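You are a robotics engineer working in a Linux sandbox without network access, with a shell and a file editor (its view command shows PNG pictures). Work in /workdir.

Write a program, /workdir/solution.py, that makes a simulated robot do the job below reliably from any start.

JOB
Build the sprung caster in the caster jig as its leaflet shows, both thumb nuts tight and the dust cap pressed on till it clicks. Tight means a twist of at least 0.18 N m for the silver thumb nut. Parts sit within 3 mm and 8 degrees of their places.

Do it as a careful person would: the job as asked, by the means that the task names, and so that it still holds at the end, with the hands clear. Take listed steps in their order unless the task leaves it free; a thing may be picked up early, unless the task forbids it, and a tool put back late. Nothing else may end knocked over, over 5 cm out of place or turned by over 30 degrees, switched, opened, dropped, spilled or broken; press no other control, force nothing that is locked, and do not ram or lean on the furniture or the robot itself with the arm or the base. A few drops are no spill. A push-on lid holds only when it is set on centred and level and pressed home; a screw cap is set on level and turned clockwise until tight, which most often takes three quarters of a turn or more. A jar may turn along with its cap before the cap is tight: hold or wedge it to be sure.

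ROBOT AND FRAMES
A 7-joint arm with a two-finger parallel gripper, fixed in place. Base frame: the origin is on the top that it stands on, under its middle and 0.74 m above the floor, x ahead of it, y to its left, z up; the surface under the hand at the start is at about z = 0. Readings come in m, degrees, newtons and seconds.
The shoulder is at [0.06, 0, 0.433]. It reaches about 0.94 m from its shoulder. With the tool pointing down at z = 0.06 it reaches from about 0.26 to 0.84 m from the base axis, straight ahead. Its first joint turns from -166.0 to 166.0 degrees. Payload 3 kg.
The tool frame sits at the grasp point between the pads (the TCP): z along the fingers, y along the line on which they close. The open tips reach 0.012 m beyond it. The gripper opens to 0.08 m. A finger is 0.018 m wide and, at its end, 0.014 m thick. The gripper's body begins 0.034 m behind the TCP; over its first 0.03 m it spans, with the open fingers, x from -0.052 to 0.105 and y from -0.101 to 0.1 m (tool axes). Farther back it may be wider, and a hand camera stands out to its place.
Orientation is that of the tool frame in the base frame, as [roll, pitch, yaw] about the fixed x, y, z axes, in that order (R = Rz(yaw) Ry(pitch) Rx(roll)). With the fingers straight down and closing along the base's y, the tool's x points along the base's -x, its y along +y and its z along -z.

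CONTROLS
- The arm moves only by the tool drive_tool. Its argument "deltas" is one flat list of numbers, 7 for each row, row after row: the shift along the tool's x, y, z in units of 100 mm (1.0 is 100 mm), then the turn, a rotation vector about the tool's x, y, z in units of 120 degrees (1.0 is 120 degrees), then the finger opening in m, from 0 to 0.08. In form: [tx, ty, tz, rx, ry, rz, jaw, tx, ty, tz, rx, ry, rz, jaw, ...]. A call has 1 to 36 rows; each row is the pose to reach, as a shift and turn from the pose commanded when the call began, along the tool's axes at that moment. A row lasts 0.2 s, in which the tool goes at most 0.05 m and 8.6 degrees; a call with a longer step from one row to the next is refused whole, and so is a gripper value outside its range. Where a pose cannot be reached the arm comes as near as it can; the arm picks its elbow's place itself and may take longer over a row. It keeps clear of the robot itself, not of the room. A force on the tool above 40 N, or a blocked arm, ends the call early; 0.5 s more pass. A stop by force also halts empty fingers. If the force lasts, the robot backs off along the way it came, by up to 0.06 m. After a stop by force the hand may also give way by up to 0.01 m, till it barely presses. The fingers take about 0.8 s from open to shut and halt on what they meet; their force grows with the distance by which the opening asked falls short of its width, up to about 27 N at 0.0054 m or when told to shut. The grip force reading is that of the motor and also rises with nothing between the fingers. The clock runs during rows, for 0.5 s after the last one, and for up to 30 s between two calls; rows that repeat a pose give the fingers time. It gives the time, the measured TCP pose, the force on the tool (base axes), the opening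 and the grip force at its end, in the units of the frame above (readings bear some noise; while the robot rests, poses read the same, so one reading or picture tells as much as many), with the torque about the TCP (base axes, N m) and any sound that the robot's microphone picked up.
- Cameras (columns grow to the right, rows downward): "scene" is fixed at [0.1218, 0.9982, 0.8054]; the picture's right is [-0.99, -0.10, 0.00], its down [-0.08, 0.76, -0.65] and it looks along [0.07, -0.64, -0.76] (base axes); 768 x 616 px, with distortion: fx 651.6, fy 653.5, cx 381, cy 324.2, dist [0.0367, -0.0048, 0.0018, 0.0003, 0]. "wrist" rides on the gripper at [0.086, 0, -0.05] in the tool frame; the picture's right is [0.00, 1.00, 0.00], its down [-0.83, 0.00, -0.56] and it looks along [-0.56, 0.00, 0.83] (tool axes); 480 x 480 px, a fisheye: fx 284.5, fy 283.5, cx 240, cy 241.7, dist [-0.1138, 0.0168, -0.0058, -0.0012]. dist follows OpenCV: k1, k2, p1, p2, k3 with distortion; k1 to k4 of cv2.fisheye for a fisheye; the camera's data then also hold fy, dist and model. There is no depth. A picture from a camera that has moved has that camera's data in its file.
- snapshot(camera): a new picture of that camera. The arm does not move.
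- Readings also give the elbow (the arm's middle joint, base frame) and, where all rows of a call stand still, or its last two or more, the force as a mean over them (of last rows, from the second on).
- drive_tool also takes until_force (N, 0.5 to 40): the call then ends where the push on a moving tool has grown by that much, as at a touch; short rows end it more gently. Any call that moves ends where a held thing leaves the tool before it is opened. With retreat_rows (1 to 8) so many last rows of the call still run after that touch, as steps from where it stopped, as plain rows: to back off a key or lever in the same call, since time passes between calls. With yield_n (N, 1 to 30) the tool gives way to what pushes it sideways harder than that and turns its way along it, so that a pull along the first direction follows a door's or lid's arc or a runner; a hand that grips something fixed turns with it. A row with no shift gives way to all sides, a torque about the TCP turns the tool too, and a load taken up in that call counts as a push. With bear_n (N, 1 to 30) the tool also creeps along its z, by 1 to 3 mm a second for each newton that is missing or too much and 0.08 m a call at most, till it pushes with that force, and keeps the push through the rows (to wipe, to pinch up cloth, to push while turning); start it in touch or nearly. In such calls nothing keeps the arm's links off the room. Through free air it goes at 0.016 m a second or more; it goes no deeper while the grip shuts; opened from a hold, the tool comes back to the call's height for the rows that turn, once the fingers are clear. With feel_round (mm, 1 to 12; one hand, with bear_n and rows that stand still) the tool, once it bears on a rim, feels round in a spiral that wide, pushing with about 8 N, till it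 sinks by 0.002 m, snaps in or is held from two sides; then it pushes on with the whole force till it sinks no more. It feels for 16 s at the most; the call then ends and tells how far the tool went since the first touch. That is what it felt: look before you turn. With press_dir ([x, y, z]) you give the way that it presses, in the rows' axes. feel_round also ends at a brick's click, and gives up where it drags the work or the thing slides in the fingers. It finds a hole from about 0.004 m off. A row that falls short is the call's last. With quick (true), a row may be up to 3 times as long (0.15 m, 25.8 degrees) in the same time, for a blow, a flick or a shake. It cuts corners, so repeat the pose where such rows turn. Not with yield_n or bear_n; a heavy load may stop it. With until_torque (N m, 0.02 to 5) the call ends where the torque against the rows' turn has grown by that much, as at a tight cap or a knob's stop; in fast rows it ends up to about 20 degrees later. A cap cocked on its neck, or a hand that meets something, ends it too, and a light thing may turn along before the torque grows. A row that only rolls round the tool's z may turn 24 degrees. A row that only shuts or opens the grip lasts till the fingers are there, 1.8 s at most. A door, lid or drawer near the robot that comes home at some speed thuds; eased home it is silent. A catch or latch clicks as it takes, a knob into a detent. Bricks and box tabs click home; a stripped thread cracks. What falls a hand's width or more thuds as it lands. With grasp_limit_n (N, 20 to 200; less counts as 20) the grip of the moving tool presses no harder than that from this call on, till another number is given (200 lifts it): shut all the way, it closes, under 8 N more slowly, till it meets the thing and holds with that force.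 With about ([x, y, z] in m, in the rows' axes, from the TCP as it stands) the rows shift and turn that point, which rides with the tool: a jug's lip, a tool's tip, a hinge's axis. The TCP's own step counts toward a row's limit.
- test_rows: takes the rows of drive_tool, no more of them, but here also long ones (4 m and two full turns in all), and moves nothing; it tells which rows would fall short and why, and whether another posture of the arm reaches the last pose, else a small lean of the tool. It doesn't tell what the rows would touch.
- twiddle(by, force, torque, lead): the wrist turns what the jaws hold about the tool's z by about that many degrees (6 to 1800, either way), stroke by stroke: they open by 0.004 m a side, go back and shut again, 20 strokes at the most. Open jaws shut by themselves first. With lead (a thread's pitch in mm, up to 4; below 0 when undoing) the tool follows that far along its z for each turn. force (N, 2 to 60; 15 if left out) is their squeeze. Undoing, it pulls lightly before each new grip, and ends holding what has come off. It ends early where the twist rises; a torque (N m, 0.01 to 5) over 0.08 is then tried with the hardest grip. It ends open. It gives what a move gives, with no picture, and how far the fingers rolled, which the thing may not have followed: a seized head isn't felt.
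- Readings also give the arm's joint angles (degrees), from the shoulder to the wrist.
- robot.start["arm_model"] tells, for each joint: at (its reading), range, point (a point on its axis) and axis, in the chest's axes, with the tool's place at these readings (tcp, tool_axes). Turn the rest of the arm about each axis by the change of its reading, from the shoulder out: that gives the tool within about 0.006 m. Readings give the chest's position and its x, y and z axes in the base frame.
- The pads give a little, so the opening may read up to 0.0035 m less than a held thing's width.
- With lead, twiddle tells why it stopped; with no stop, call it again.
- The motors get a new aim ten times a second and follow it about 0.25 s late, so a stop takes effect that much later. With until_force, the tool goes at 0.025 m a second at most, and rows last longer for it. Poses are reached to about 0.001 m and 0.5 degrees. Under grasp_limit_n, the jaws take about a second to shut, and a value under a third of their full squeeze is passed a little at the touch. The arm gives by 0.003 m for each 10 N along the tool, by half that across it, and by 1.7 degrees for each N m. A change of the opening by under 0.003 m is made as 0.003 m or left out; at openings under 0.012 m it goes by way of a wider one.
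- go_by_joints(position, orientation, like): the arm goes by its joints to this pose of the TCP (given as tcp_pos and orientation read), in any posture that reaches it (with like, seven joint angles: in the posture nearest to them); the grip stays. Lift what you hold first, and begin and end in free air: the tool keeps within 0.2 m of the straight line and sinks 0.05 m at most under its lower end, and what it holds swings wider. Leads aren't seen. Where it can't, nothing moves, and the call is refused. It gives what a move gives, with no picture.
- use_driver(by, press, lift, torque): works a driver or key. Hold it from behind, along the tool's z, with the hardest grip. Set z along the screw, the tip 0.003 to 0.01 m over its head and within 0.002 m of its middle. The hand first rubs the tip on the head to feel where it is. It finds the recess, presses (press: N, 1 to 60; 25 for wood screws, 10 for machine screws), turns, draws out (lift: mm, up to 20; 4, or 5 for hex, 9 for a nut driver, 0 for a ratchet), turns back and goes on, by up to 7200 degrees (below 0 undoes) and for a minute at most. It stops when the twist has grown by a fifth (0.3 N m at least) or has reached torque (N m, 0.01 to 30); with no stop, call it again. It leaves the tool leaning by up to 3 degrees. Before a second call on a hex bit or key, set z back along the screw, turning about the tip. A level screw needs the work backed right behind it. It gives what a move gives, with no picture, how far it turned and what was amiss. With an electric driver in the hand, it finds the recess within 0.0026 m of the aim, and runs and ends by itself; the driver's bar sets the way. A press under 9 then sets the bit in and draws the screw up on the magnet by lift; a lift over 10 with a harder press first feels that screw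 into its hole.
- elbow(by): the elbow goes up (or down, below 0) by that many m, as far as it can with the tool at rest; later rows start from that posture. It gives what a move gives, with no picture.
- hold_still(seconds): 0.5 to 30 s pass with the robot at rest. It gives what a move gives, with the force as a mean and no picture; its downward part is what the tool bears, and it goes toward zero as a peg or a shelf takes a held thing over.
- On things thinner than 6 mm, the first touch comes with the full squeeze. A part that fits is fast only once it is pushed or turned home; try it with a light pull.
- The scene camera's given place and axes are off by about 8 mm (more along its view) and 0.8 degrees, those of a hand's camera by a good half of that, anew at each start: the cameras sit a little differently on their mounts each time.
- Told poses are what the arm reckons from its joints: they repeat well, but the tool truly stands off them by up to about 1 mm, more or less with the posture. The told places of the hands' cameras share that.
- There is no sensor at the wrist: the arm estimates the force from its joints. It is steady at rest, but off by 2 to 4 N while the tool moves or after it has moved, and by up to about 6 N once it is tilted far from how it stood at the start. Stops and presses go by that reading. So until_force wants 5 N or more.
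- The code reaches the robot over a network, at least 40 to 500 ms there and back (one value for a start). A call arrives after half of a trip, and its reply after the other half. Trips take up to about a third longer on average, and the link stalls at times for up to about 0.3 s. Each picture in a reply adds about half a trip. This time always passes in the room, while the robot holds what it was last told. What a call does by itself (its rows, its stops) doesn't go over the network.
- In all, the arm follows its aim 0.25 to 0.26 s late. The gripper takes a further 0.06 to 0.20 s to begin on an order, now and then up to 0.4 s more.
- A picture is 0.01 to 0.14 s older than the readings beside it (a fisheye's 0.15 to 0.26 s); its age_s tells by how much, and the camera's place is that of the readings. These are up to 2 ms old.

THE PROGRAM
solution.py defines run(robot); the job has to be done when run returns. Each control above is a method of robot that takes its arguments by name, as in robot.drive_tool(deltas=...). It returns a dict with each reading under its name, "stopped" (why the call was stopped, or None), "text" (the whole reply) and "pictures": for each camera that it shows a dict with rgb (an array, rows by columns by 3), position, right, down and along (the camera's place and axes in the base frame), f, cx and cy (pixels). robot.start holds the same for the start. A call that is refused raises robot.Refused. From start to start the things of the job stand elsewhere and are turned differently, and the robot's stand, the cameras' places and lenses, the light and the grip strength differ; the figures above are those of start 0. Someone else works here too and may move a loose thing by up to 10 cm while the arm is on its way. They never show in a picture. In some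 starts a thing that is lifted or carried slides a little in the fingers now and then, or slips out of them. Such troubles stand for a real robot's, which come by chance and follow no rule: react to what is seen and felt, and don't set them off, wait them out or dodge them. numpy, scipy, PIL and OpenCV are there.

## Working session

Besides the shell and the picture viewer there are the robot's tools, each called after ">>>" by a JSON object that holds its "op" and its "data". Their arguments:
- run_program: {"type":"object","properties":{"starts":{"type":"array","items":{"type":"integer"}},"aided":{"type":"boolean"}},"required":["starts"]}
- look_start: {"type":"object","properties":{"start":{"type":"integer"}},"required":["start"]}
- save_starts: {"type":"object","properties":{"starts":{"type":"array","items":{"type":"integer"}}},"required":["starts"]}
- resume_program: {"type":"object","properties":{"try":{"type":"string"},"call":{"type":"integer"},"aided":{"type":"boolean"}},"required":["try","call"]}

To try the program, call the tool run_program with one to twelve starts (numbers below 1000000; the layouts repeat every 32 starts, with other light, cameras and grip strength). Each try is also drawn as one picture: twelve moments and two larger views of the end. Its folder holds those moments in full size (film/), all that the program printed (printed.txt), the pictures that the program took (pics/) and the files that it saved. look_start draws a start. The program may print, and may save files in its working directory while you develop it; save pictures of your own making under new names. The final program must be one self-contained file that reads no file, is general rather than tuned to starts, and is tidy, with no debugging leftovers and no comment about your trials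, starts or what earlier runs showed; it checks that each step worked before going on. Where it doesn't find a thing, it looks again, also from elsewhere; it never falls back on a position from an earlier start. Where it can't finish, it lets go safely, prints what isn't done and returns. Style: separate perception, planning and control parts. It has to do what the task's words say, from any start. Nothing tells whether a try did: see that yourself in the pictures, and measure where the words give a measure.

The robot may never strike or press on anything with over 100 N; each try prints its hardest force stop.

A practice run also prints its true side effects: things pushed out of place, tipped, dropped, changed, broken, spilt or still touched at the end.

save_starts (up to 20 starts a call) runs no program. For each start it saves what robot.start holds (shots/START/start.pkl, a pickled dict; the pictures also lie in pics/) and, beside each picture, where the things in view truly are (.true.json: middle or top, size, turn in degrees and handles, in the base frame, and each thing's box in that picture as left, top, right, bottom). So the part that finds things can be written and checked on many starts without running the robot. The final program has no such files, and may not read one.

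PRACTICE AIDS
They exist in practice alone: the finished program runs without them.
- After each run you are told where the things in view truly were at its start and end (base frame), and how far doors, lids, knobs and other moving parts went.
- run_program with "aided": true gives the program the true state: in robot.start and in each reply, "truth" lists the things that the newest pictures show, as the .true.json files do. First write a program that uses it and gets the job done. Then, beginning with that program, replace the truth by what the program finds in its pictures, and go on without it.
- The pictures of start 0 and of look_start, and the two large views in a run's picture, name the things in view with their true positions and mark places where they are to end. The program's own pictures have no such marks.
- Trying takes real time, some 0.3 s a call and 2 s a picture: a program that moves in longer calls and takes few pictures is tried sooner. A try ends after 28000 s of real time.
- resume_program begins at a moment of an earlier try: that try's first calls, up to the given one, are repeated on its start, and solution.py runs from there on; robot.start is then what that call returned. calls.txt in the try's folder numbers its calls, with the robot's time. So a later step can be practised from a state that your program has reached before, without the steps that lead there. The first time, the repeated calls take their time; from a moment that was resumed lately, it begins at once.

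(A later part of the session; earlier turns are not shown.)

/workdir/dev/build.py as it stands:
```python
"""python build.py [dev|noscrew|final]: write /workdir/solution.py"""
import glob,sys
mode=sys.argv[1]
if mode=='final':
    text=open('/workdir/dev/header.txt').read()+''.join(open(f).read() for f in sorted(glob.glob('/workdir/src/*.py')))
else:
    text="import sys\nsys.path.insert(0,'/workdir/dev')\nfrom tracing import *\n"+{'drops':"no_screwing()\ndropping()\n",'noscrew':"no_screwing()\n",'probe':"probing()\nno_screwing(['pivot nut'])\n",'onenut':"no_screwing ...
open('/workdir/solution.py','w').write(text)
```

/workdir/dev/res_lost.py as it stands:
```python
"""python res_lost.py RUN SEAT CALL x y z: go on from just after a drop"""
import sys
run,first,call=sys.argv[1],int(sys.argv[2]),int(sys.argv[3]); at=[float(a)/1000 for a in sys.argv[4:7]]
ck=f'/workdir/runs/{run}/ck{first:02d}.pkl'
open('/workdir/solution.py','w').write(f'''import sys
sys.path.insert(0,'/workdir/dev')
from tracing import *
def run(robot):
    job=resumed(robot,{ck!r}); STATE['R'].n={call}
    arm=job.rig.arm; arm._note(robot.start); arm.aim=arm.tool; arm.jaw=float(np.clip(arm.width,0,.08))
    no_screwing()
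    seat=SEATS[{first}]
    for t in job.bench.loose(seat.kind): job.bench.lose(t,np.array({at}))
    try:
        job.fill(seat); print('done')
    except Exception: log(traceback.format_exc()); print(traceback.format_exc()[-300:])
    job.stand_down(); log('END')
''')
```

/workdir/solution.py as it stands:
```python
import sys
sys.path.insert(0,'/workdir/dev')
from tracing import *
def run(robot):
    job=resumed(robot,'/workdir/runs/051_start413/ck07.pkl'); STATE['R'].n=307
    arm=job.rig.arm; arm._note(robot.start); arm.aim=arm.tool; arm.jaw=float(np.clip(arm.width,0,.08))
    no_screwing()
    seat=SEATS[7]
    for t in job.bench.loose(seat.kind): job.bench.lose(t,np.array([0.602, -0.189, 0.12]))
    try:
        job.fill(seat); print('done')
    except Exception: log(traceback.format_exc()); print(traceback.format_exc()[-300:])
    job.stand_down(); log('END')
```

```bash
cd /workdir/dev; cut -c1-260 ../runs/052_start413/log.txt | head -70
```

```text
[307 t435] ===== crown real 516 cpu 1 peak 98MB now 98
[307 t435] _found_on_peg crown False 
[319 t447] sightings crown v310,313,316,319 [] 
[328 t462] sightings crown^ v322,325,328 [(0.73, [616.0, -201.0, 93.0])] (42s)
[334 t497] inspect crown v331,334 d[-0.2 -0.3  0.4] r[ 0.2 -0.3 -0.1] at [ 616.  -200.8   93.7] tilt 164 steady False s0.68 TRUE[-0.  -0.2  0.3] tilt 106 (43s)
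[334 t497] search crown (139s)
[340 t506] inspect crown v337,340 d[-0.1  0.3  0.2] r[0.2 0.1 0.1] at [ 616.  -200.5   93.9] tilt 164 steady False s0.7 TRUE[ 0.  -0.5  0.1] tilt 106 (17s)
[343 t514] track crown v337,340,343 True d[ 0.2  0.  -0.1] r[-0.1 -0.   0. ] s0.69 TRUE[-0.2 -0.5  0.3] tilt 106 
[345 t518] _descend lag [ 0.  -0.4  0.2] aim [0. 0. 0.] F[-0.7  2.2  0.8] 
[346 t518] track crown v337,340,343,346 True d[-0.1 -0.1 -0. ] r[-0.3 -0.1 -0.1] s0.73 TRUE[-0.1 -0.4  0.3] tilt 106 
[348 t522] track_in_hand v348 d[-0.1  0.2 -0. ] r[-0.  -0.1  0. ] s0.76 TRUE[-0.1 -0.3  0.3] tilt 106 
[348 t522] grasp crown True style (((22, 0, 28), 90), 0, 5) w29.8 twist -25 lean 16 (35s)
[353 t526] _look_at_load v353 d[ 0.  -0.2 -0.4] r[-0.2 -0.4 -0.3] s0.73 
[353 t526] track_assembly v353 d[0. 0. 0.] r[-0.  0. -0.] F 
[355 t530] drive stopped in row 6: the force on the tool changed by as much as was aske F[-0.3  0.8 -1. ] w29.8 {'until_force': 8.0}  [] (15s)
[355 t530] push crown False gap 62.9 short 0 twist -25 F[-0.3  0.8 -1. ] (15s)
[356 t547] _feel False gap 61.9 d[ 2.7 -0.5 -1.1] r[ 0.1  0.4 -1. ] wrist_force: [-2.6, 2.1, 4.4] | mean force: [-0.62, -0.05, 5.94] | the tool went since the first touch: [0.0026, -0.0005, -0.0008] (142s)
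[360 t550] _look_at_load v360 d[0.1 0.2 0. ] r[-0.   0.1 -0.1] s0.73 
[360 t550] track_assembly v360 d[0. 0. 0.] r[-0.  0. -0.] F 
[362 t554] drive stopped in row 9: the force on the tool changed by as much as was aske F[ 0.2  0.8 -0.3] w29.8 {'until_force': 8.0}  [] (17s)
[362 t554] push crown False gap 60.1 short 0 twist -24 F[ 0.2  0.8 -0.3] (17s)
[363 t571] _feel False gap 60.4 d[0.3 1.7 0.3] r[-0.1  0.1 -1.3] wrist_force: [-3.7, 0.2, 6.4] | mean force: [0.07, 0.06, 5.04] | the tool went since the first touch: [0.0003, 0.002, 0.0007] (122s)
[367 t574] _look_at_load v367 d[1.1 0.2 0.3] r[-0.   5.6  0. ] s0.70 
[367 t574] track_assembly v367 d[0. 0. 0.] r[-0.  0. -0.] F 
[369 t578] drive stopped in row 7: the force on the tool changed by as much as was aske F[-1.7  1.7 -1.9] w29.8 {'until_force': 8.0}  [] (9s)
[369 t578] push crown False gap 61.4 short 0 twist -25 F[-1.7  1.7 -1.9] (9s)
[370 t595] _feel False gap 61.5 d[-0.1  2.6  0.1] r[-0.4  0.3 -0.4] wrist_force: [-3.0, 0.8, 6.9] | mean force: [-0.62, 1.92, 5.81] | the tool went since the first touch: [0.0002, 0.0029, 0.0] (86s)
[374 t600] _look_at_load v374 d[ 0.1 -0.2 -0. ] r[-0.1 -0.1 -0.1] s0.59 
[376 t603] drive stopped in row 7: the force on the tool changed by as much as was aske F[-0.1  1.  -1.9] w29.8 {'until_force': 6}  [] 
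[379 t607] park done (11s)
[382 t610] track_assembly v382 d[0. 0. 0.] r[-0.  0. -0.] F 
[385 t614] track_assembly v385 d[0. 0. 0.] r[-0.  0. -0.] F 
[388 t619] track_assembly v388 d[0. 0. 0.] r[-0.  0. -0.] F 
[388 t619] Traceback (most recent call last):
  File "solution.py", line 11, in run
    job.fill(seat); print('done')
    ~~~~~~~~^^^^^^
  File "/workdir/dev/tracing.py", line 23, in g
    try: r=f(*a,**k)
           ~^^^^^^^^
  File "/workdir/src/90_job.py", line 108, in fill
    self.scout.inspect_host(seat)
    ~~~~~~~~~~~~~~~~~~~~~~~^^^^^^
  File "/workdir/src/80_scout.py", line 78, in inspect_host
    raise Impasse("the caster no longer lies in the jig")
lib.Impasse: the caster no longer lies in the jig

[389 t621] END
```

View /workdir/runs/052_start413/film.png

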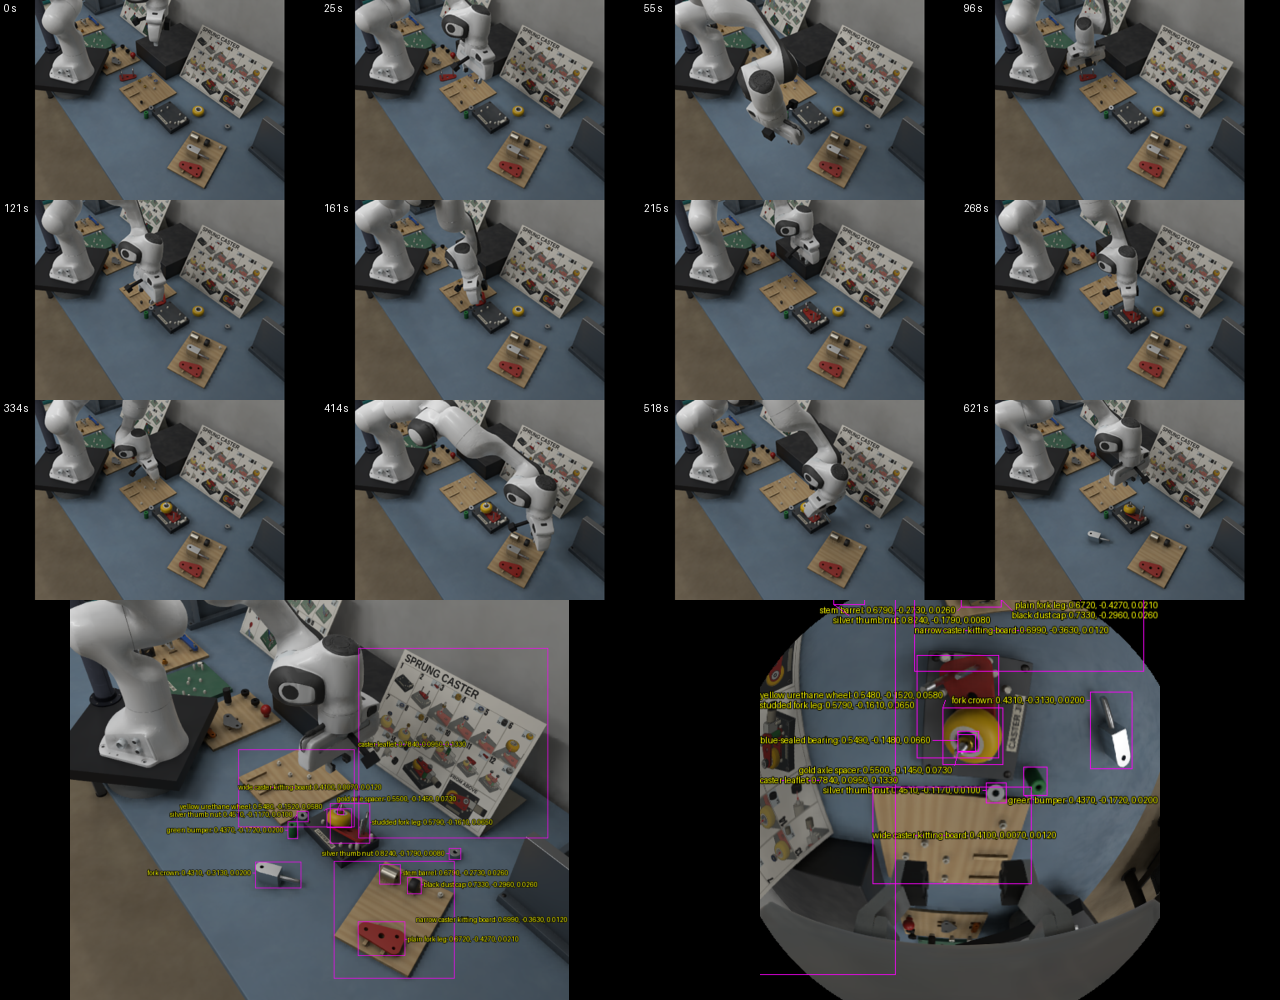

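```bash
cd /workdir/dev; python res_lost.py 051_start385 11 510 393 -24 110
```

```text
(no output)
```

>>> {"op": "resume_program", "data": {"try": "051_start385", "call": 510, "aided": true}}

```text
start 385: the program ran to its end; ended at 984 s after 61 calls; force stops 0; side effects: none; picture: runs/053_start385/film.png
truly, at the start (base frame, m): studded fork leg middle [0.585, 0.356, 0.037], turned -144.0 degrees; plain fork leg middle [0.141, -0.224, 0.021], turned -96.0 degrees; gold axle spacer middle [0.596, 0.263, 0.022], turned -128.0 degrees; blue-sealed bearing middle [0.651, 0.22, 0.022], turned -128.0 degrees; gold axle spacer middle [0.562, 0.22, 0.022], turned -128.0 degrees; blue-sealed bearing middle [0.617, 0.177, 0.022], turned -128.0 degrees; black crush tube middle [0.445, 0.202, 0.023], turned -128.0 degrees; yellow urethane wheel middle [0.198, 0.058, 0.015], turned 19.0 degrees; green bumper middle [0.533, -0.001, 0.02], turned 20.0 degrees; fork crown middle [0.21, -0.229, 0.03], turned 105.0 degrees; stem barrel middle [0.29, -0.186, 0.026], turned -108.0 degrees; silver thumb nut middle [0.453, 0.094, 0.008], turned 21.0 degrees; silver thumb nut middle [0.209, -0.137, 0.012], turned 156.0 degrees; black dust cap middle [0.284, -0.245, 0.026], turned 90.0 degrees
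truly, at the end (base frame, m): studded fork leg middle [0.405, 0.008, 0.06], turned -136.0 degrees; plain fork leg middle [0.405, 0.008, 0.077], turned -136.0 degrees; yellow urethane wheel middle [0.424, 0.035, 0.054], turned 5.0 degrees; green bumper middle [0.369, -0.007, 0.054], turned -43.0 degrees; fork crown middle [0.366, -0.048, 0.054], turned -134.0 degrees; stem barrel middle [0.29, -0.186, 0.026], turned 179.0 degrees; silver thumb nut middle [0.424, 0.034, 0.096], turned 29.0 degrees; silver thumb nut middle [0.392, -0.022, 0.096], turned -90.0 degrees; black dust cap middle [0.284, -0.245, 0.026], turned 103.0 degrees; caster leaflet middle [0.568, -0.268, 0.133], turned -129.0 degrees; wide caster kitting board middle [0.546, 0.201, 0.012], turned -128.0 degrees; narrow caster kitting board middle [0.209, -0.232, 0.012], turned -96.0 degrees
done
```

```bash
cd /workdir/dev; python build.py final; cd ..; cat src/10_geometry.py src/15_models.py
```

```text
from contextlib import suppress
from copy import copy
from functools import cached_property, lru_cache
from itertools import groupby, islice

import cv2
import numpy as np
from scipy import ndimage
from scipy.optimize import least_squares
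from scipy.spatial import ConvexHull
from scipy.spatial.transform import Rotation

MM = 0.001
UP = np.array([0.0, 0.0, 1.0])


# =============================================================================
# Geometry: poses are 4 x 4 matrices, lengths are metres, angles are degrees
# =============================================================================

def unit(v):
    v = np.asarray(v, float)
    return v / (np.linalg.norm(v, axis=-1, keepdims=True) + 1e-12)


def pose(position=(0, 0, 0), axes=None):
    result = np.eye(4)
    result[:3, 3] = position
    if axes is not None:
        result[:3, :3] = axes
    return result


def shift(x=0.0, y=0.0, z=0.0):
    return pose((x, y, z))


def turn(axis, degrees):
    """A turn about "x", "y", "z" or about a vector."""
    axis = np.eye(3)["xyz".index(axis)] if isinstance(axis, str) else unit(axis)
    return pose(axes=cv2.Rodrigues(axis * np.radians(degrees))[0])


def nudge(six):
    """The pose of a shift (m) and a rotation vector (radians)."""
    return pose(six[:3], cv2.Rodrigues(np.array(six[3:6], float))[0])


def inverse(p):
    return np.linalg.inv(p)


def apply(p, points):
    return np.asarray(points, float) @ p[:3, :3].T + p[:3, 3]


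def rotation_vector(p):
    return Rotation.from_matrix(p[:3, :3]).as_rotvec(degrees=True)


def angle_between(a, b):
    return np.degrees(np.arccos(np.clip((unit(a) * unit(b)).sum(-1), -1, 1)))


def heading(v):
    return np.degrees(np.arctan2(v[..., 1], v[..., 0]))


def distance(a, b):
    return np.linalg.norm(np.subtract(a, b), axis=-1)


def frame(position, z, x_hint=(1.0, 0.013, 0.007)):
    """The pose with this z axis whose x axis is nearest to the hint."""
    z = unit(z)
    y = unit(np.cross(z, x_hint))
    return pose(position, np.column_stack([np.cross(y, z), y, z]))


def turn_onto(a, b):
    """The shortest turn that brings direction a onto direction b."""
    return turn(np.cross(a, b) + 1e-9 * np.cross(a, (0.3, 0.5, 0.1)), angle_between(a, b))


def moved(poses, offset):
    """One pose or many, shifted along the base axes."""
    result = np.array(poses)
    result[..., :3, 3] += offset
    return result


def turned_about(point, rotation, where):
    """The pose after a turn, given in the base axes, about that point."""
    return pose(point) @ rotation @ pose(-np.asarray(point)) @ where


def between(a, b, share):
    """The pose that share of the way from a to b."""
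    rotation = np.radians(rotation_vector(inverse(a) @ b)) * share
    return pose(a[:3, 3] + share * (b[:3, 3] - a[:3, 3]), a[:3, :3] @ cv2.Rodrigues(rotation)[0])


def circle(radius, centre=(0, 0), count=24):
    a = 2 * np.pi * np.arange(count) / count
    return np.column_stack([np.cos(a), np.sin(a)]) * radius + centre


def divided(corners, counts):
    """A closed outline with each side cut into that many pieces."""
    corners = np.asarray(corners, float)
    counts = np.resize(counts, len(corners))
    sides = zip(corners, np.roll(corners, -1, 0), counts)
    return np.vstack([np.linspace(a, b, n, endpoint=False) for a, b, n in sides])


def rectangle(x0, x1, y0, y1, counts=(4, 4)):
    return divided([(x0, y0), (x1, y0), (x1, y1), (x0, y1)], counts)


def belt(discs, arc_count=8, side_count=10):
    """The outline of a belt drawn round discs (x, y, radius), listed anticlockwise."""
    discs = np.asarray(discs, float)
    step = np.roll(discs, -1, 0) - discs
    leaving = np.arctan2(step[:, 1], step[:, 0]) - np.arccos(-step[:, 2] / np.hypot(step[:, 0], step[:, 1]))
    corners = []
    for disc, first, last in zip(discs, np.roll(leaving, 1), leaving):
        a = np.linspace(first, first + (last - first) % (2 * np.pi), arc_count + 1)
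        corners.append(disc[:2] + disc[2] * np.column_stack([np.cos(a), np.sin(a)]))
    return divided(np.vstack(corners), [1] * arc_count + [side_count])


class Shape:
    """A rigid thing as convex bodies and edge pieces; it is built in millimetres."""

    def __init__(self):
        self.points = np.zeros((0, 3))
        self.spans = np.zeros((0, 3))
        self.faces = np.zeros((0, 2, 3))
        self.outline_weight = np.zeros(0)
        self.crease_weight = np.zeros(0)
        self.bodies = []

    def _add_edges(self, start, end, face_a, face_b, outline, crease):
        start, end, face_a, face_b = (v.reshape(-1, 3) for v in (start, end, face_a, face_b))
        self.points = np.vstack([self.points, (start + end) / 2])
        self.spans = np.vstack([self.spans, end - start])
        self.faces = np.vstack([self.faces, np.stack([face_a, face_b], 1)])
        self.outline_weight = np.append(self.outline_weight, np.full(len(start), outline))
        self.crease_weight = np.append(self.crease_weight, np.resize(crease, len(start)))

    def _add_body(self, rings, creases, at, weight):
        rings = apply(np.eye(4) if at is None else at, np.asarray(rings) * MM)
        ahead = np.roll(rings, -1, 1)
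        sides = unit(np.cross(ahead[:-1] - rings[:-1], rings[1:] - rings[:-1]))
        axis = np.broadcast_to(UP if at is None else at[:3, 2], sides[:1].shape)
        faces = np.concatenate([-axis, sides, axis])
        self._add_edges(rings, ahead, faces[:-1], faces[1:], weight, weight * np.repeat(creases, rings.shape[1]))
        behind = np.roll(sides, 1, 1)
        sharp = (sides * behind).sum(-1).ravel() < 0.5
        self._add_edges(rings[:-1], rings[1:], sides, behind, weight, weight * 0.5 * sharp)
        anchors = np.concatenate([rings, rings[-1:]])
        planes = np.concatenate([faces, (faces * anchors).sum(-1, keepdims=True)], -1).reshape(-1, 4)
        corners = rings.reshape(-1, 3)
        self.bodies.append((np.unique(planes.round(6), axis=0), corners))
        return self

    def prism(self, outline, bottom, top, at=None, weight=1.0, creases=(0.3, 0.7), layers=1):
        heights = np.linspace(bottom, top, layers + 1)
        rings = [np.column_stack([outline, np.full(len(outline), z)]) for z in heights]
        return self._add_body(rings, [creases[0]] + [0] * (layers - 1) + [creases[1]], at, weight)

    def lathe(self, profile, centre=(0, 0), at=None, weight=1.0, count=24):
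        """A round body; each entry of the profile is (radius, height, how plainly that ring shows)."""
        rings = [np.column_stack([circle(r, centre, count), np.full(count, z)]) for r, z, _ in profile]
        return self._add_body(rings, [entry[2] for entry in profile], at, weight)

    def mark(self, outline, height, facing=1, at=None, weight=1.0):
        """A line on a flat face: the rim of a hole or a change of colour."""
        at = np.eye(4) if at is None else at
        ring = apply(at, np.column_stack([outline, np.full(len(outline), height)]) * MM)
        face = np.broadcast_to(facing * at[:3, 2], ring.shape)
        self._add_edges(ring, np.roll(ring, -1, 0), face, face, 0.0, weight)
        return self

    def add(self, other, at):
        """Take in another shape at that pose."""
        self.points = np.vstack([self.points, apply(at, other.points)])
        self.spans = np.vstack([self.spans, other.spans @ at[:3, :3].T])
        self.faces = np.vstack([self.faces, other.faces @ at[:3, :3].T])
        self.outline_weight = np.append(self.outline_weight, other.outline_weight)
        self.crease_weight = np.append(self.crease_weight, other.crease_weight)
        for planes, corners in other.bodies:
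            normals = planes[:, :3] @ at[:3, :3].T
            self.bodies.append((np.column_stack([normals, planes[:, 3] + normals @ at[:3, 3]]), apply(at, corners)))
        return self

    def corners(self):
        return np.vstack([corners for _, corners in self.bodies])

    @property
    def middle(self):
        return (self.points.min(0) + self.points.max(0)) / 2

    @property
    def radius(self):
        return float(np.linalg.norm(self.points - self.middle, axis=1).max())

    def contains(self, point):
        return any((planes[:, :3] @ point <= planes[:, 3]).all() for planes, _ in self.bodies)

    def hides(self, points, eye, skin=0.25 * MM):
        """Which of the points lie behind or inside a body, seen from the eye (all in this shape's frame)."""
        hidden = np.zeros(len(points), bool)
        sight = eye - points
        for planes, _ in self.bodies:
            room = planes[:, 3] - skin - points @ planes[:, :3].T
            rate = sight @ planes[:, :3].T
            crossing = room / np.where(np.abs(rate) < 1e-12, 1e-12, rate)
            enters = np.where(rate < 0, crossing, 0).max(1)
            leaves = np.where(rate >= 0, crossing, 1).min(1)
            hidden |= leaves > np.maximum(enters, 0)
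        return hidden

    def visible(self, eye):
        """The edge pieces that show from the eye, and their weights."""
        facing = np.einsum("nkj,nj->nk", self.faces, unit(eye - self.points))
        is_outline = (facing[:, 0] > 0) != (facing[:, 1] > 0)
        weight = np.where(is_outline, self.outline_weight, self.crease_weight * (facing.min(1) > 0.12))
        index = np.flatnonzero(weight > 0)
        index = index[~self.hides(self.points[index], eye)]
        return index, weight[index]


# =============================================================================
# What the things look like (millimetres; round parts have their axis along z)
# =============================================================================

JIG_TOP = 28.0
AXLE, PIVOT, PIN = (0.0, 0.0), (62.2, 18.1), (68.2, -9.0)
STUD_TOP, PIN_TOP, STEM_HEIGHT, STEM_ROOT, STEM_TIP = 62.8, 52.6, 20.0, 43.0, 89.0
ALONG_X = turn("y", 90)


def rod(radius, bottom, top, chamfer, pieces=8):
    return [(radius, z, 0) for z in np.linspace(bottom, top - chamfer, pieces + 1)] + [(radius - chamfer, top, 0.7)]


def jig_shape():
    shape = Shape().prism(rectangle(-76, 76, -56, 56, (24, 18)), 0, JIG_TOP, weight=0.4, creases=(0, 0.7))
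    pins = [(-44.7, 17.1, 9), (-44.7, -19.9, 9), (26.8, 37.9, 9), (38.2, -29.1, 9), (54.9, -13.3, 9),
            (67.6, 37.4, 22), (67.6, -4.1, 22)]
    for x, y, height in pins:
        top = JIG_TOP + height
        profile = [(5.1, JIG_TOP, 0), (5.1, (JIG_TOP + top - 3.8) / 2, 0), (5.1, top - 3.8, 0), (3.3, top, 0.7)]
        shape.lathe(profile, (x, y), count=16)
    shape.prism(rectangle(60.5, 73.6, 3.6, 29.7, (4, 8)), JIG_TOP, JIG_TOP + 5.8)
    shape.prism(rectangle(-36.8, 33.8, -52.7, -40.2, (20, 4)), JIG_TOP - 0.1, JIG_TOP, weight=0.7, creases=(0, 1))
    for corner in rectangle(-67.6, 67.6, -47.6, 47.6, (1, 1)):
        shape.mark(circle(5.2, corner, 12), JIG_TOP, weight=0.5)
    return shape


def plate_shape():
    shape = Shape().prism(belt([(*AXLE, 16.9), (*PIN, 12.9), (*PIVOT, 15.9)]), 0, 5.8)
    return shape.mark(circle(6.3, (34.1, 3.0)), 5.8).mark(circle(6.3, (34.1, 3.0)), 0, -1)


def studded_leg_shape():
    shape = plate_shape()
    for centre, radius, top in ((AXLE, 3.85, STUD_TOP), (PIVOT, 3.85, STUD_TOP), (PIN, 2.9, PIN_TOP)):
        shape.lathe(rod(radius, 5.8, top, 0.7), centre, count=16)
    return shape


def plain_leg_shape():
    shape = plate_shape()
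    for centre, radius in ((AXLE, 4.2), (PIVOT, 4.2), (PIN, 3.5)):
        shape.mark(circle(radius, centre, 16), 5.8).mark(circle(radius, centre, 16), 0, -1)
    return shape


def crown_shape():
    nose = circle(15, count=24)[6:19]
    outline = divided(np.vstack([nose, [(STEM_ROOT, -15), (STEM_ROOT, 15)]]), [1] * 12 + [10, 8, 10])
    shape = Shape().prism(outline, 0, 40, layers=6).mark(circle(4.1, count=16), 40).mark(circle(4.1, count=16), 0, -1)
    return shape.lathe(rod(5.85, STEM_ROOT, STEM_TIP, 1), (-STEM_HEIGHT, 0), at=ALONG_X, count=16)


def round_shape(profile, rings, open_top=True, count=24):
    """A round part, centred on its middle, with rings that show on its flat ends."""
    shape = Shape().lathe(profile, count=count)
    for radius, weight in rings:
        shape.mark(circle(radius, count=count), profile[0][1], -1, weight=weight)
        if open_top:
            shape.mark(circle(radius, count=count), profile[-1][1], weight=weight)
    return shape


def tube_profile(radius, length, chamfer, pieces=2):
    heights = np.linspace(chamfer - length / 2, length / 2 - chamfer, pieces + 1)
    side = [(radius, z, 0.6 * (k in (0, pieces))) for k, z in enumerate(heights)]
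    return [(radius - chamfer, -length / 2, 0), *side, (radius - chamfer, length / 2, 0)]


def nut_shape():
    shape = Shape().lathe([(7.8, -7.9, 0.5), (7.8, -5, 0), (7.8, -2.6, 0.5)], weight=0.6)
    shape.lathe([(12.25, -2.7, 1.1), (12.3, 2.5, 0), (12.25, 7.7, 1.1)])
    return shape.mark(circle(4.3), 7.7).mark(circle(4.1), -7.9, -1)


def wheel_shape():
    half = [(21.7, 14.8), (25.8, 12), (28.6, 7)]
    profile = [(r, -z, 0) for r, z in half] + [(29, 0, 0)] + [(r, z, 0) for r, z in half[::-1]]
    return round_shape(profile, [(17.3, 1), (11.2, 1)], count=32)


PEGS = {"wide board": [(-80, 70), (-25, 70), (-80, 0), (-25, 0), (62, -80), (12, 36)], "narrow board": [(62, 90)]}
RAILS = {"wide board": (-75, -13), "narrow board": (-20, 20)}


def board_shape(kind, length, width, ribs=()):
    shape = Shape().prism(rectangle(-length / 2, length / 2, -width / 2, width / 2, (24, 24)), 0, 10, creases=(0.3, 0.5))
    for x0, x1, y0, y1, top in [(x - 4, x + 4, -105, -45, 18) for x in RAILS[kind]] + list(ribs):
        shape.prism(rectangle(x0, x1, y0, y1, ((x1 - x0) // 4, (y1 - y0) // 4)), 10, top, weight=0.2)
    for centre in PEGS[kind]:
        shape.lathe([(6, 10, 0), (6, 18, 0.5)], centre, weight=0.5, count=12)
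        shape.lathe([(2.6, 18, 0), (2.6, 23, 0.5)], centre, weight=0.3, count=8)
    return shape


CAP_PROFILE = [(15.5, -9, 0.4), (16, -8.5, 0), (16, -1, 0), (16, 5.3, 0), (14.6, 8.2, 0), (12.3, 9.2, 0.1)]
SHAPES = {
    "jig": jig_shape(),
    "studded leg": studded_leg_shape(),
    "plain leg": plain_leg_shape(),
    "crown": crown_shape(),
    "spacer": round_shape(tube_profile(7.25, 7.8, 0.35), [(4.3, 1)]),
    "bearing": round_shape(tube_profile(10.85, 7, 0.1), [(4.15, 0.6), (6.2, 1), (9.3, 1)]),
    "tube": round_shape(tube_profile(6.25, 9.9, 0.4), [(4.3, 0.4)]),
    "wheel": wheel_shape(),
    "bumper": round_shape(tube_profile(10.9, 39, 1.4, 8), [(4.7, 0.7)]),
    "nut": nut_shape(),
    "barrel": round_shape(tube_profile(15.95, 36, 0.9, 8), [(7.35, 0.7)]),
    "cap": round_shape(CAP_PROFILE, [(6.5, 0.4)], open_top=False),
    "wide board": board_shape("wide board", 209.4, 229.4),
    "narrow board": board_shape("narrow board", 169.4, 229.4,
                                [(x0, x1, y, y + 4, 14) for x0, x1 in ((-72, -36), (-4, 14)) for y in (60, 86)]),
}

ROUND = ("spacer", "bearing", "tube", "wheel", "bumper", "nut", "barrel", "cap")
END_FOR_END = {kind: turn("x", 180) for kind in ("spacer", "bearing", "tube", "wheel", "bumper", "barrel")}
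END_FOR_END["crown"] = shift(z=0.04) @ turn("x", 180)
BALANCE_POINT = {"studded leg": (39, 4, 11), "plain leg": (37, 3, 3), "crown": (19, 0, 20), "nut": (0, 0, 1.7)}


@lru_cache(None)
def hull_faces(kind):
    """The outward normals of the faces of the part's hull, and how far each is from its balance point."""
    planes = ConvexHull(SHAPES[kind].corners()).equations
    return planes[:, :3], -planes[:, :3] @ BALANCE_POINT.get(kind, (0, 0, 0)) * MM - planes[:, 3]


def settled(kind, up):
    """The direction, in its own axes, that points up when the part has come to rest from standing with "up" upward."""
    normals, heights = hull_faces(kind)
    for _ in range(12):
        up = -normals[np.argmin(normals @ up / heights)]
    return up


def tilt_between(kind, up, other):
    """How far the part must tip from one upward direction to the other; a round part's rolling doesn't count."""
    return abs(angle_between(up, UP) - angle_between(other, UP)) if kind in ROUND else angle_between(up, other)


def alike_poses(kind, where):
    """The poses in which the part looks and fits the same; a round part's y axis is made level."""
    poses = [where] + ([where @ END_FOR_END[kind]] if kind in END_FOR_END else [])
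    return [frame(p[:3, 3], p[:3, 2], UP + (0.001, 0, 0)) for p in poses] if kind in ROUND else poses


BENCH_FRONT = -0.39
LEAFLET_LEAN = 58.6
SHAPES["leaflet"] = Shape().prism(rectangle(-210, 210, 0, 305, (30, 24)), -2, 0, creases=(0, 0),
                                  at=shift(y=-0.0965, z=0.002) @ turn("x", LEAFLET_LEAN))

# Blocks are (x0, x1, y0, y1, z0, z1). What is bolted to the bench with the jig is given in the jig's frame,
# the robot's own stand in the base frame and the hand in the tool's frame.
FIXTURES = [(-538, -237, 148, 487, 0, 102), (345, 572, 166, 446, 0, 18), (345, 560, 180, 215, 0, 205),
            (375, 545, 210, 400, 0, 125), (-656, -463, -99, 133, 0, 11), (-656, -488, -85, 125, 0, 26),
            (-520, -482, 85, 122, 0, 56), (-640, -560, 20, 125, 0, 75)]
WALLS = [(-800, 700, 505, 700, 0, 600), (612, 700, -450, 505, 0, 600)]
STAND = [(-210, 152, -133, 220, 58, 102), (-110, 110, -110, 110, 0, 58), (-90, 140, -75, 90, 100, 400)]
HAND_BODY = [(-23, 23, -101, 101, -100, -34), (-53, -23, -17, 17, -90, -36), (23, 80, -8, 8, -100, -66),
             (-47, 47, -47, 47, -270, -100), (-36, 36, -96, 102, -165, -100)]
CAMERA_HOUSING = ((-16, 16, -16, 16, -28, 0), shift(0.086, 0, -0.05) @ turn("y", -34.2))
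FINGER_TIP = 0.012
FINGER = [(-9.3, 9.3, 0, 14.5, -9, 12), (-10, 10, 3, 21, -18, -9), (-11, 11, 6, 28, -34, -18)]


def finger_blocks(opening):
    half = opening / MM / 2
    return [(x0, x1, *sorted((side * (half + y0), side * (half + y1))), z0, z1)
            for x0, x1, y0, y1, z0, z1 in FINGER for side in (-1, 1)]


def block_shape(blocks):
    shape = Shape()
    for x0, x1, y0, y1, z0, z1 in blocks:
        shape.prism(rectangle(x0, x1, y0, y1, (1, 1)), z0, z1)
    return shape


def block_surface(block, spacing):
    """Points all over a block's faces, in metres."""
    ticks = [np.linspace(a, b, int((b - a) / spacing) + 2) for a, b in np.reshape(block, (3, 2))]
    grid = np.stack(np.meshgrid(*ticks, indexing="ij"), -1)
    outer = np.ones(grid.shape[:3], bool)
    outer[1:-1, 1:-1, 1:-1] = False
    return grid[outer] * MM


# Where the kitting boards hold their parts, in the board's frame.
KIT = {
    "wide board": [("spacer", shift(-0.080, 0, 0.022)), ("spacer", shift(-0.025, 0, 0.022)),
                   ("bearing", shift(-0.080, 0.070, 0.0215)), ("bearing", shift(-0.025, 0.070, 0.0215)),
                   ("tube", shift(0.062, -0.080, 0.023))],
    "narrow board": [("plain leg", shift(-0.0325, -0.0745, 0.018)), ("crown", shift(-0.040, 0, 0.010)),
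                     ("barrel", shift(-0.054, 0.075, 0.0256) @ ALONG_X), ("cap", shift(0.005, 0.075, 0.0256) @ ALONG_X)],
}
```

```bash
cd /workdir; cat src/20_view.py src/25_hand_view.py src/30_plan_view.py src/55_clearance.py
```

```text
# =============================================================================
# Perception: pictures and the fitting of shapes to their edges
# =============================================================================

class View:
    """One picture with its lens and the pose of its camera."""

    tones = None

    def __init__(self, picture, correction=np.eye(4)):
        u, _, vt = np.linalg.svd(np.column_stack([picture["right"], picture["down"], picture["along"]]))
        self.told = pose(picture["position"], u @ vt)
        self.pose = self.told @ correction
        self.focal = np.array([picture["f"], picture.get("fy", picture["f"])], float)
        self.centre = np.array([picture["cx"], picture["cy"]], float)
        self.dist = np.array(picture.get("dist", np.zeros(5)), float)
        self.fisheye = picture.get("model") == "fisheye"
        self.rgb = np.asarray(picture["rgb"])
        self.usable = np.zeros(self.rgb.shape[:2], np.uint8)
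        self.usable[3:-3, 3:-3] = 1
        self.blockers = []
        self._slopes = self._edge_maps = None

    @property
    def eye(self):
        return self.pose[:3, 3]

    def pixel_of(self, q):
        """Pixels of points given in the camera's frame."""
        if self.fisheye:
            radius = np.hypot(q[..., 0], q[..., 1]) + 1e-12
            angle = np.minimum(np.arctan2(radius, q[..., 2]), 1.35)
            bent = angle * np.polyval([*self.dist[3::-1], 1], angle ** 2)
            return q[..., :2] * (bent / radius)[..., None] * self.focal + self.centre
        depth = np.maximum(q[..., 2], 1e-3)
        x, y = np.clip(q[..., 0] / depth, -1.5, 1.5), np.clip(q[..., 1] / depth, -1.5, 1.5)
        k1, k2, p1, p2, k3 = self.dist
        r2 = x * x + y * y
        radial = 1 + r2 * (k1 + r2 * (k2 + r2 * k3))
        flat = [x * radial + 2 * p1 * x * y + p2 * (r2 + 2 * x * x), y * radial + p1 * (r2 + 2 * y * y) + 2 * p2 * x * y]
        return np.stack(flat, -1) * self.focal + self.centre

    def project(self, points):
        return self.pixel_of(apply(inverse(self.pose), points))

    def ray(self, pixels):
        flat = (np.asarray(pixels, float) - self.centre) / self.focal
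        if self.fisheye:
            bent = np.hypot(flat[..., 0], flat[..., 1]) + 1e-12
            angle = bent
            for _ in range(12):
                angle = np.minimum(bent / np.polyval([*self.dist[3::-1], 1], angle ** 2), 1.35)
            q = np.concatenate([flat * (np.sin(angle) / bent)[..., None], np.cos(angle)[..., None]], -1)
        else:
            flat = cv2.undistortPoints(flat.reshape(-1, 1, 2), np.eye(3), self.dist).reshape(flat.shape)
            q = unit(np.concatenate([flat, np.ones_like(flat[..., :1])], -1))
        return q @ self.pose[:3, :3].T

    def at_height(self, pixels, z):
        ray = self.ray(pixels)
        return self.eye + ray * ((z - self.eye[2]) / np.minimum(ray[..., 2], -1e-3))[..., None]

    def shows(self, pixels):
        return sample(self.usable, pixels, cv2.INTER_NEAREST) > 0

    def sees(self, points):
        """Which points lie in the picture with none of the blockers in front of them."""
        seen = self.shows(self.project(points))
        for shape, where in self.blockers:
            seen[seen] = ~shape.hides(apply(inverse(where), points[seen]), apply(inverse(where), self.eye))
        return seen

    def behind(self, shape, where):
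        """A copy of the view for use on what lies round and behind this shape."""
        view = copy(self)
        view.blockers = self.blockers + [(shape, where)]
        return view

    def silhouette(self, shape, where, first_body=0):
        mask = np.zeros_like(self.usable)
        for _, corners in shape.bodies[first_body:]:
            pixels = np.round(self.project(apply(where, corners)) * 16).astype(np.int32)
            cv2.fillConvexPoly(mask, cv2.convexHull(pixels), 1, shift=4)
        return mask

    def slopes(self):
        """Colour gradients, along the columns and along the rows."""
        if self._slopes is None:
            toned = np.sqrt(self.rgb.astype(np.float32) / max(float(np.percentile(self.rgb, 90)), 40.0) + 0.02)
            red, green, blue = cv2.split(toned)
            channels = [cv2.GaussianBlur((red + green + blue) / 3, (0, 0), 0.6),
                        cv2.GaussianBlur(red - blue, (0, 0), 0.8) * 0.8,
                        cv2.GaussianBlur(green - (red + blue) / 2, (0, 0), 0.8) * 0.8]
            colour = cv2.merge(channels)
            self._slopes = cv2.Scharr(colour, -1, 1, 0) / 32, cv2.Scharr(colour, -1, 0, 1) / 32
        return self._slopes

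    def edge_maps(self):
        """For eight directions, how near each pixel is to a clear edge that faces that way, from 0 to 255."""
        if self._edge_maps is None:
            across, down = self.slopes()
            strength = np.array([np.linalg.norm(across * np.cos(a) + down * np.sin(a), axis=2) for a in np.arange(8) * np.pi / 8])
            aligned = (strength / (strength.max(0) + 1e-6)) ** 4 * np.clip((strength - 0.008) / 0.04, 0, 1)
            spread = [cv2.GaussianBlur(cv2.dilate(m, np.ones((2, 2))), (0, 0), 1.0) for m in aligned]
            self._edge_maps = np.round(np.array(spread) * 255).astype(np.uint8)
        return self._edge_maps


def sample(image, pixels, mode=cv2.INTER_LINEAR):
    """The image's values at an array of (column, row) places; zero outside."""
    pixels = np.asarray(pixels, np.float32)
    count = pixels.size // 2
    padded = np.zeros((count // 1024 + 1, 1024, 2), np.float32)
    padded.reshape(-1, 2)[:count] = pixels.reshape(-1, 2)
    values = cv2.remap(image, padded, None, mode)
    return values.reshape(-1, *image.shape[2:])[:count].reshape(*pixels.shape[:-1], *image.shape[2:])


def edges_in_view(shape, view, in_camera):
    """The shape's edge pieces that the picture should show: index, pixel, normal and weight."""
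    index, weight = shape.visible(inverse(in_camera)[:3, 3])
    points = apply(in_camera, shape.points[index])
    half = shape.spans[index] @ in_camera[:3, :3].T / 2
    pixel = view.pixel_of(points)
    along = view.pixel_of(points + half) - view.pixel_of(points - half)
    keep = view.sees(apply(view.pose, points))
    weight = weight * np.minimum(np.linalg.norm(along, axis=1), 6.0) / 3.0
    return index[keep], pixel[keep], unit(along[keep, ::-1] * [1, -1]), weight[keep]


def edge_strength(view, pixel, normal):
    """How sharply the colour changes along the normal at these pixels."""
    across, down = view.slopes()
    slope = sample(across, pixel) * normal[..., :1] + sample(down, pixel) * normal[..., 1:]
    return np.linalg.norm(slope, axis=-1)


def nearest_edges(view, pixel, normal, reach):
    """For each pixel the offset along its normal to the likeliest edge, and how clear that edge is."""
    step = 0.5
    offsets = np.arange(-reach - step, reach + 1.5 * step, step)
    line = pixel[:, None] + offsets[:, None] * normal[:, None]
    side = normal[:, None, ::-1] * [1, -1]
    strength = sum(edge_strength(view, line + k * side, normal[:, None]) for k in (-1, 0, 1)) / 3
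    left, middle, right = strength[:, :-2], strength[:, 1:-1], strength[:, 2:]
    merit = np.sqrt(middle) * np.exp(-0.7 * (offsets[1:-1] / reach) ** 2) * (middle >= left) * (middle > right)
    best = np.arange(len(pixel)), merit.argmax(1)
    bend = np.minimum(left[best] - 2 * middle[best] + right[best], -1e-9)
    offset = offsets[1:-1][best[1]] + step * np.clip((left[best] - right[best]) / (2 * bend), -1, 1)
    return offset, np.clip((middle[best] - 0.008) / 0.025, 0, 1) * (merit[best] > 0)


def solve_edges(shape, views, in_camera, spread, reaches):
    """Find the parameters for which in_camera(parameters, view) lays the shape on the pictures' edges.

    The spread tells how far each parameter may stray from zero. Returns the parameters and
    the share of the expected edges that the pictures bear out.
    """
    free = np.flatnonzero(spread)
    values, support, spread = np.zeros(len(spread)), 0.0, np.asarray(spread, float)[free]
    for reach in reaches:
        rows, offsets, weights, expected = [], [], [], 1e-9
        for view in views:
            index, pixel, normal, weight = edges_in_view(shape, view, in_camera(values, view))
            if len(index) == 0:
                continue
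            offset, clarity = nearest_edges(view, pixel, normal, reach)
            nudged = view.pixel_of(np.array([apply(in_camera(values + 1e-5 * e, view), shape.points[index])
                                             for e in np.eye(len(values))[free]]))
            rows.append(((nudged - pixel) * normal).sum(2).T / 1e-5)
            offsets.append(offset)
            weights.append(weight * clarity)
            expected += weight.sum()
        if not rows:
            break
        rows, offsets, weights = np.vstack(rows), np.concatenate(offsets), np.concatenate(weights)
        change, scale = np.zeros(len(free)), max(0.25 * reach, 0.45)
        for _ in range(5):
            trust = weights / (1 + ((offsets - rows @ change) / scale) ** 2)
            change = np.linalg.solve(rows.T @ (rows * trust[:, None]) + np.diag(spread ** -2.0),
                                     rows.T @ (trust * offsets) - values[free] / spread ** 2)
        values[free] += change
        support = float(weights @ np.exp(-0.5 * ((offsets - rows @ change) / 0.7) ** 2) / expected)
    return values, support


def fit(shape, views, guess, spread, reaches=(6, 4, 3, 2, 2), axes=np.eye(4), slack=0.0):
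    """Refine a pose. The spread is x, y, z in mm, then turns about x, y, z in degrees, all in the given axes.

    With slack, the shape may look that many mm larger or smaller in each picture without seeming nearer or farther,
    and a picture may be a little out against the last one, the more so the further the hand has turned since.
    """
    pivot = pose(apply(guess, shape.middle), axes[:3, :3])
    from_pivot, spread, errors = inverse(pivot) @ guess, [*(np.array(spread[:3]) * MM), *np.radians(spread[3:])], {}
    for view in views if slack else ():
        sight, turned = pivot[:3, 3] - view.eye, np.linalg.norm(rotation_vector(inverse(view.pose) @ views[-1].pose))
        sideways = frame((0, 0, 0), sight)[:3, :2] * min(turned / 150, 0.5) * MM
        errors[view] = len(spread), np.column_stack([sight * slack * MM / shape.radius, sideways])
        spread += [1, turned > 5, turned > 5]

    def in_camera(values, view):
        first, effects = errors.get(view, (0, np.zeros((3, 3))))
        return inverse(view.pose) @ pose(effects @ values[first:first + 3]) @ pivot @ nudge(values) @ from_pivot

    values, support = solve_edges(shape, views, in_camera, spread, reaches)
    return pivot @ nudge(values) @ from_pivot, support


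def hand_view(picture, tool, opening, correction):
    """A picture of the hand's camera, with the lens's black rim and the gripper marked as not the bench."""
    view = View(picture, correction)
    rows, columns = np.indices(view.usable.shape)
    pixels = np.stack([columns, rows], -1)[::4, ::4]
    sight = view.ray(pixels)
    in_tool = sight @ tool[:3, :3]
    eye = apply(inverse(tool), view.eye)
    on_body = (eye[2] + 0.032) * -in_tool[..., 0] + (eye[0] - 0.023) * in_tool[..., 2] < 0
    lit = sight @ view.pose[:3, 2] > np.cos(np.radians(57))
    view.usable &= cv2.resize((lit & ~on_body).astype(np.uint8), view.usable.shape[::-1], interpolation=cv2.INTER_NEAREST)
    view.blockers.append((block_shape(finger_blocks(opening - 0.001)), tool))
    view.tool = tool
    return view


def calibrate(views, guess):
    """How the hand's camera truly sits on its mount, and the jig's exact pose, from several views of the jig."""
    def jig_at(values):
        return shift(*(guess[:3, 3] * [1, 1, 0] + values[6:9])) @ turn("z", heading(guess[:3, 0]) + np.degrees(values[9]))

    def in_camera(values, view):
        return inverse(view.told @ nudge(values[:6])) @ jig_at(values)

    spread = np.array([0.006] * 3 + [0.015] * 3 + [0.03, 0.03, 0.00015, 0.05])
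    marks = np.vstack([corners[:1] for _, corners in SHAPES["jig"].bodies])
    sightings = [view.project(apply(find_jig(view, guess, 0.04, 10)[0], marks)) for view in views]

    def misses(values):
        pixels = [view.pixel_of(apply(in_camera(values, view), marks)) for view in views]
        return np.append(np.subtract(pixels, sightings), values / spread)

    rough = least_squares(misses, np.zeros(10), x_scale=spread, loss="soft_l1").x
    fine, support = solve_edges(SHAPES["jig"], views, lambda v, view: in_camera(rough + v, view), spread, (5, 4, 3, 2, 2, 2))
    return nudge((rough + fine)[:6]), jig_at(rough + fine), support


# =============================================================================
# Perception: the bench from above, and the jig on it
# =============================================================================

class Chart:
    """A square grid laid on the bench, for pictures redrawn as if from straight above."""

    def __init__(self, centre, half_size, cell):
        self.cell = cell
        self.corner = np.asarray(centre)[:2] - half_size
        steps = np.arange(int(round(2 * half_size / cell)) + 1) * cell
        self.places = np.stack(np.meshgrid(steps, steps), -1) + self.corner

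    def points(self, z):
        return np.dstack([self.places, np.broadcast_to(z, self.places.shape[:2])])

    def draw(self, view, z):
        """The view redrawn for things at height z, and where it shows the bench."""
        pixels = view.project(self.points(z))
        return sample(view.rgb, pixels).astype(np.float32), view.shows(pixels)

    def merge(self, views, images, z):
        """The mean of one image for each view; a view counts the more, the steeper it looks down."""
        points, total, count = self.points(z), 0.0, 0.05
        for view, image in zip(views, images):
            weight = view.sees(points) * np.clip(unit(view.eye - points)[..., 2] - 0.55, 0, 1)
            total, count = total + weight * sample(image.astype(np.float32), view.project(points)), count + weight
        return (total / count).astype(np.float32)

    def place(self, index):
        return self.corner + np.asarray(index, float) * self.cell


def jig_template(facing, lean, cell):
    """How bright the jig looks from above, when things that stand on it seem to lean that far per unit of height."""
    half = int(0.1 / cell)
    image, mask = np.zeros((2, 2 * half + 1, 2 * half + 1), np.float32)

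    def paint(target, points, value):
        points = apply(turn("z", facing), points)
        flat = points[:, :2] + lean * (points[:, 2:] - JIG_TOP * MM)
        cv2.fillConvexPoly(target, cv2.convexHull(np.round((flat / cell + half) * 16).astype(np.int32)), value, shift=4)

    plate, *fittings = (corners for _, corners in SHAPES["jig"].bodies)
    paint(mask, plate[plate[:, 2] > 0], 1.0)
    for corners in fittings:
        paint(image, corners, 1.0)
    return cv2.GaussianBlur(image, (0, 0), 1.0), mask


def find_jig(view, guess, half_size, swing):
    """The jig's pose in one picture and the support for it, sought that far and that many degrees from a guess."""
    chart = Chart(guess[:3, 3], half_size + 0.1, 0.003)
    rgb, shown = chart.draw(view, JIG_TOP * MM)
    grey = cv2.GaussianBlur(rgb.min(2), (0, 0), 0.8)
    detail = np.log(grey + 15) - np.log(cv2.medianBlur(grey.astype(np.uint8), 15) + 15.0).astype(np.float32)
    detail = np.clip(detail, 0, 0.9) * cv2.erode(shown.astype(np.uint8), np.ones((9, 9)))
    sight = guess[:3, 3] - view.eye
    candidates = []
    for facing in heading(guess[:3, 0]) + np.arange(-swing, swing + 1, 5):
        image, mask = jig_template(facing, sight[:2] / -sight[2], chart.cell)
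        pattern = (image - (image * mask).sum() / mask.sum()) * mask
        energy = cv2.matchTemplate(detail ** 2, mask, cv2.TM_CCORR)
        match = cv2.matchTemplate(detail, pattern, cv2.TM_CCORR) / np.sqrt(energy + 3) / np.linalg.norm(pattern)
        _, score, _, spot = cv2.minMaxLoc(match)
        candidates.append((score, facing, *chart.place(np.array(spot) + len(image) // 2)))
    fits = [fit(SHAPES["jig"], [view], shift(x, y) @ turn("z", facing), (10, 10, 6, 1, 1, 5))
            for _, facing, x, y in sorted(candidates, reverse=True)[:4]]
    return max(fits, key=lambda found: found[1])


# =============================================================================
# Planning: keeping clear of things
# =============================================================================

# Margins are the gaps to be kept beside things and above them.
BARE, CLOSE, TIGHT = (0.0, 0.0), (0.0005, 0.0005), (0.002, 0.0015)
FAIR, ROOMY, BRISK, WIDE = (0.004, 0.0015), (0.007, 0.0015), (0.009, 0.005), (0.012, 0.015)
HAND_POINTS = np.vstack([block_surface(block, 7 if block[5] > -100 else 20) for block in HAND_BODY]
                        + [apply(CAMERA_HOUSING[1], block_surface(CAMERA_HOUSING[0], 7))])
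ARM_BALL = 0.075 * unit([(x, y, z) for x in range(-2, 3) for y in range(-2, 3) for z in (-2, -1, 0)])


@lru_cache(64)
def hand_points(opening):
    """Points all over the hand, in the tool's frame."""
    return np.vstack([HAND_POINTS] + [block_surface(block, 4) for block in finger_blocks(opening)])


class Obstacles:
    """Everything that the arm must keep off. Since all of it is a relief, the hand's way straight up is always free."""

    def __init__(self, bench, without=(), only=None):
        self.bench = bench
        self.solids = bench.solids(without) if only is None else [(t.shape, t.pose, 0.0) for t in only]
        self._reliefs = {}

    def relief(self, margin):
        if margin not in self._reliefs:
            self._reliefs[margin] = Relief(self.bench.jig, self.solids, *margin)
        return self._reliefs[margin]

    def headroom(self, tools, opening, margin, load=None):
        """How far the hand, and a load given as points in its frame, could sink from each pose and still keep the margin."""
        tools = np.reshape(tools, (-1, 4, 4))
        openings, room = np.broadcast_to(opening, len(tools)), np.zeros(len(tools))
        for opening in np.unique(openings):
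            points = hand_points(round(opening, 3))
            points = points if load is None else np.vstack([points, load])
            room[openings == opening] = self.relief(margin).headroom(tools[openings == opening], points)
        return room

    def overhang(self, points):
        """Tell whether anything hangs over a part with these points; the points may also come for several of its poses."""
        lower = Relief(self.bench.jig, self.solids, *ROOMY, ceiling=points[..., 2].max())
        return (self.relief(ROOMY).under(points) > lower.under(points)).any(-1)

    def way_out(self, tool, opening, load):
        """The nearest pose of the tool, just clear of the floor, from which its load can rise without catching on anything."""
        steps = np.vstack([[0, 0]] + [circle(radius, count=16) for radius in (0.01, 0.02, 0.03, 0.045)])
        tools = moved(np.tile(tool, (len(steps), 1, 1)), np.column_stack([steps, np.full(len(steps), 0.005)]))
        points = load @ tool[:3, :3].T + tools[:, None, :3, 3]
        ground = Relief(self.bench.jig, self.solids, *CLOSE, ceiling=points[..., 2].max())
        overhung = self.overhang(points)
        free = ~overhung & (ground.under(points) < points[..., 2]).all(1) & (self.headroom(tools, opening, TIGHT) > 0)
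        return tools[free.argmax()] if overhung[0] and free.any() else None

    def forearm_is_clear(self, kinematics, joints, margin, shifts=0.0):
        """For rows of joint angles, whether the forearm and the strut on its left keep clear, if shifted so."""
        _, points, axes = kinematics.chain(joints)
        spine = points[:, 5:6] + np.array([[0], [0.15], [0.3]]) * (points[:, 3:4] - points[:, 5:6]) + shifts
        skin = np.concatenate([spine, spine + 0.05 * axes[:, 5:6]], 1)[:, :, None] + ARM_BALL
        over_stand = np.linalg.norm(skin[..., :2], axis=-1) < 0.18
        return ((skin[..., 2] > self.relief(margin).under(skin)) | over_stand).all((1, 2))

    def strain(self, kinematics, tools):
        """A cost for the arm's posture at each pose: infinite if it is out of reach or the forearm would touch something."""
        joints = kinematics.solve(tools)
        cost = (joints[:, 2] / np.radians(50)) ** 2 + (joints[:, 4] / np.radians(60)) ** 2
        return np.where(self.forearm_is_clear(kinematics, np.nan_to_num(joints), WIDE) & np.isfinite(cost), cost, np.inf)
```

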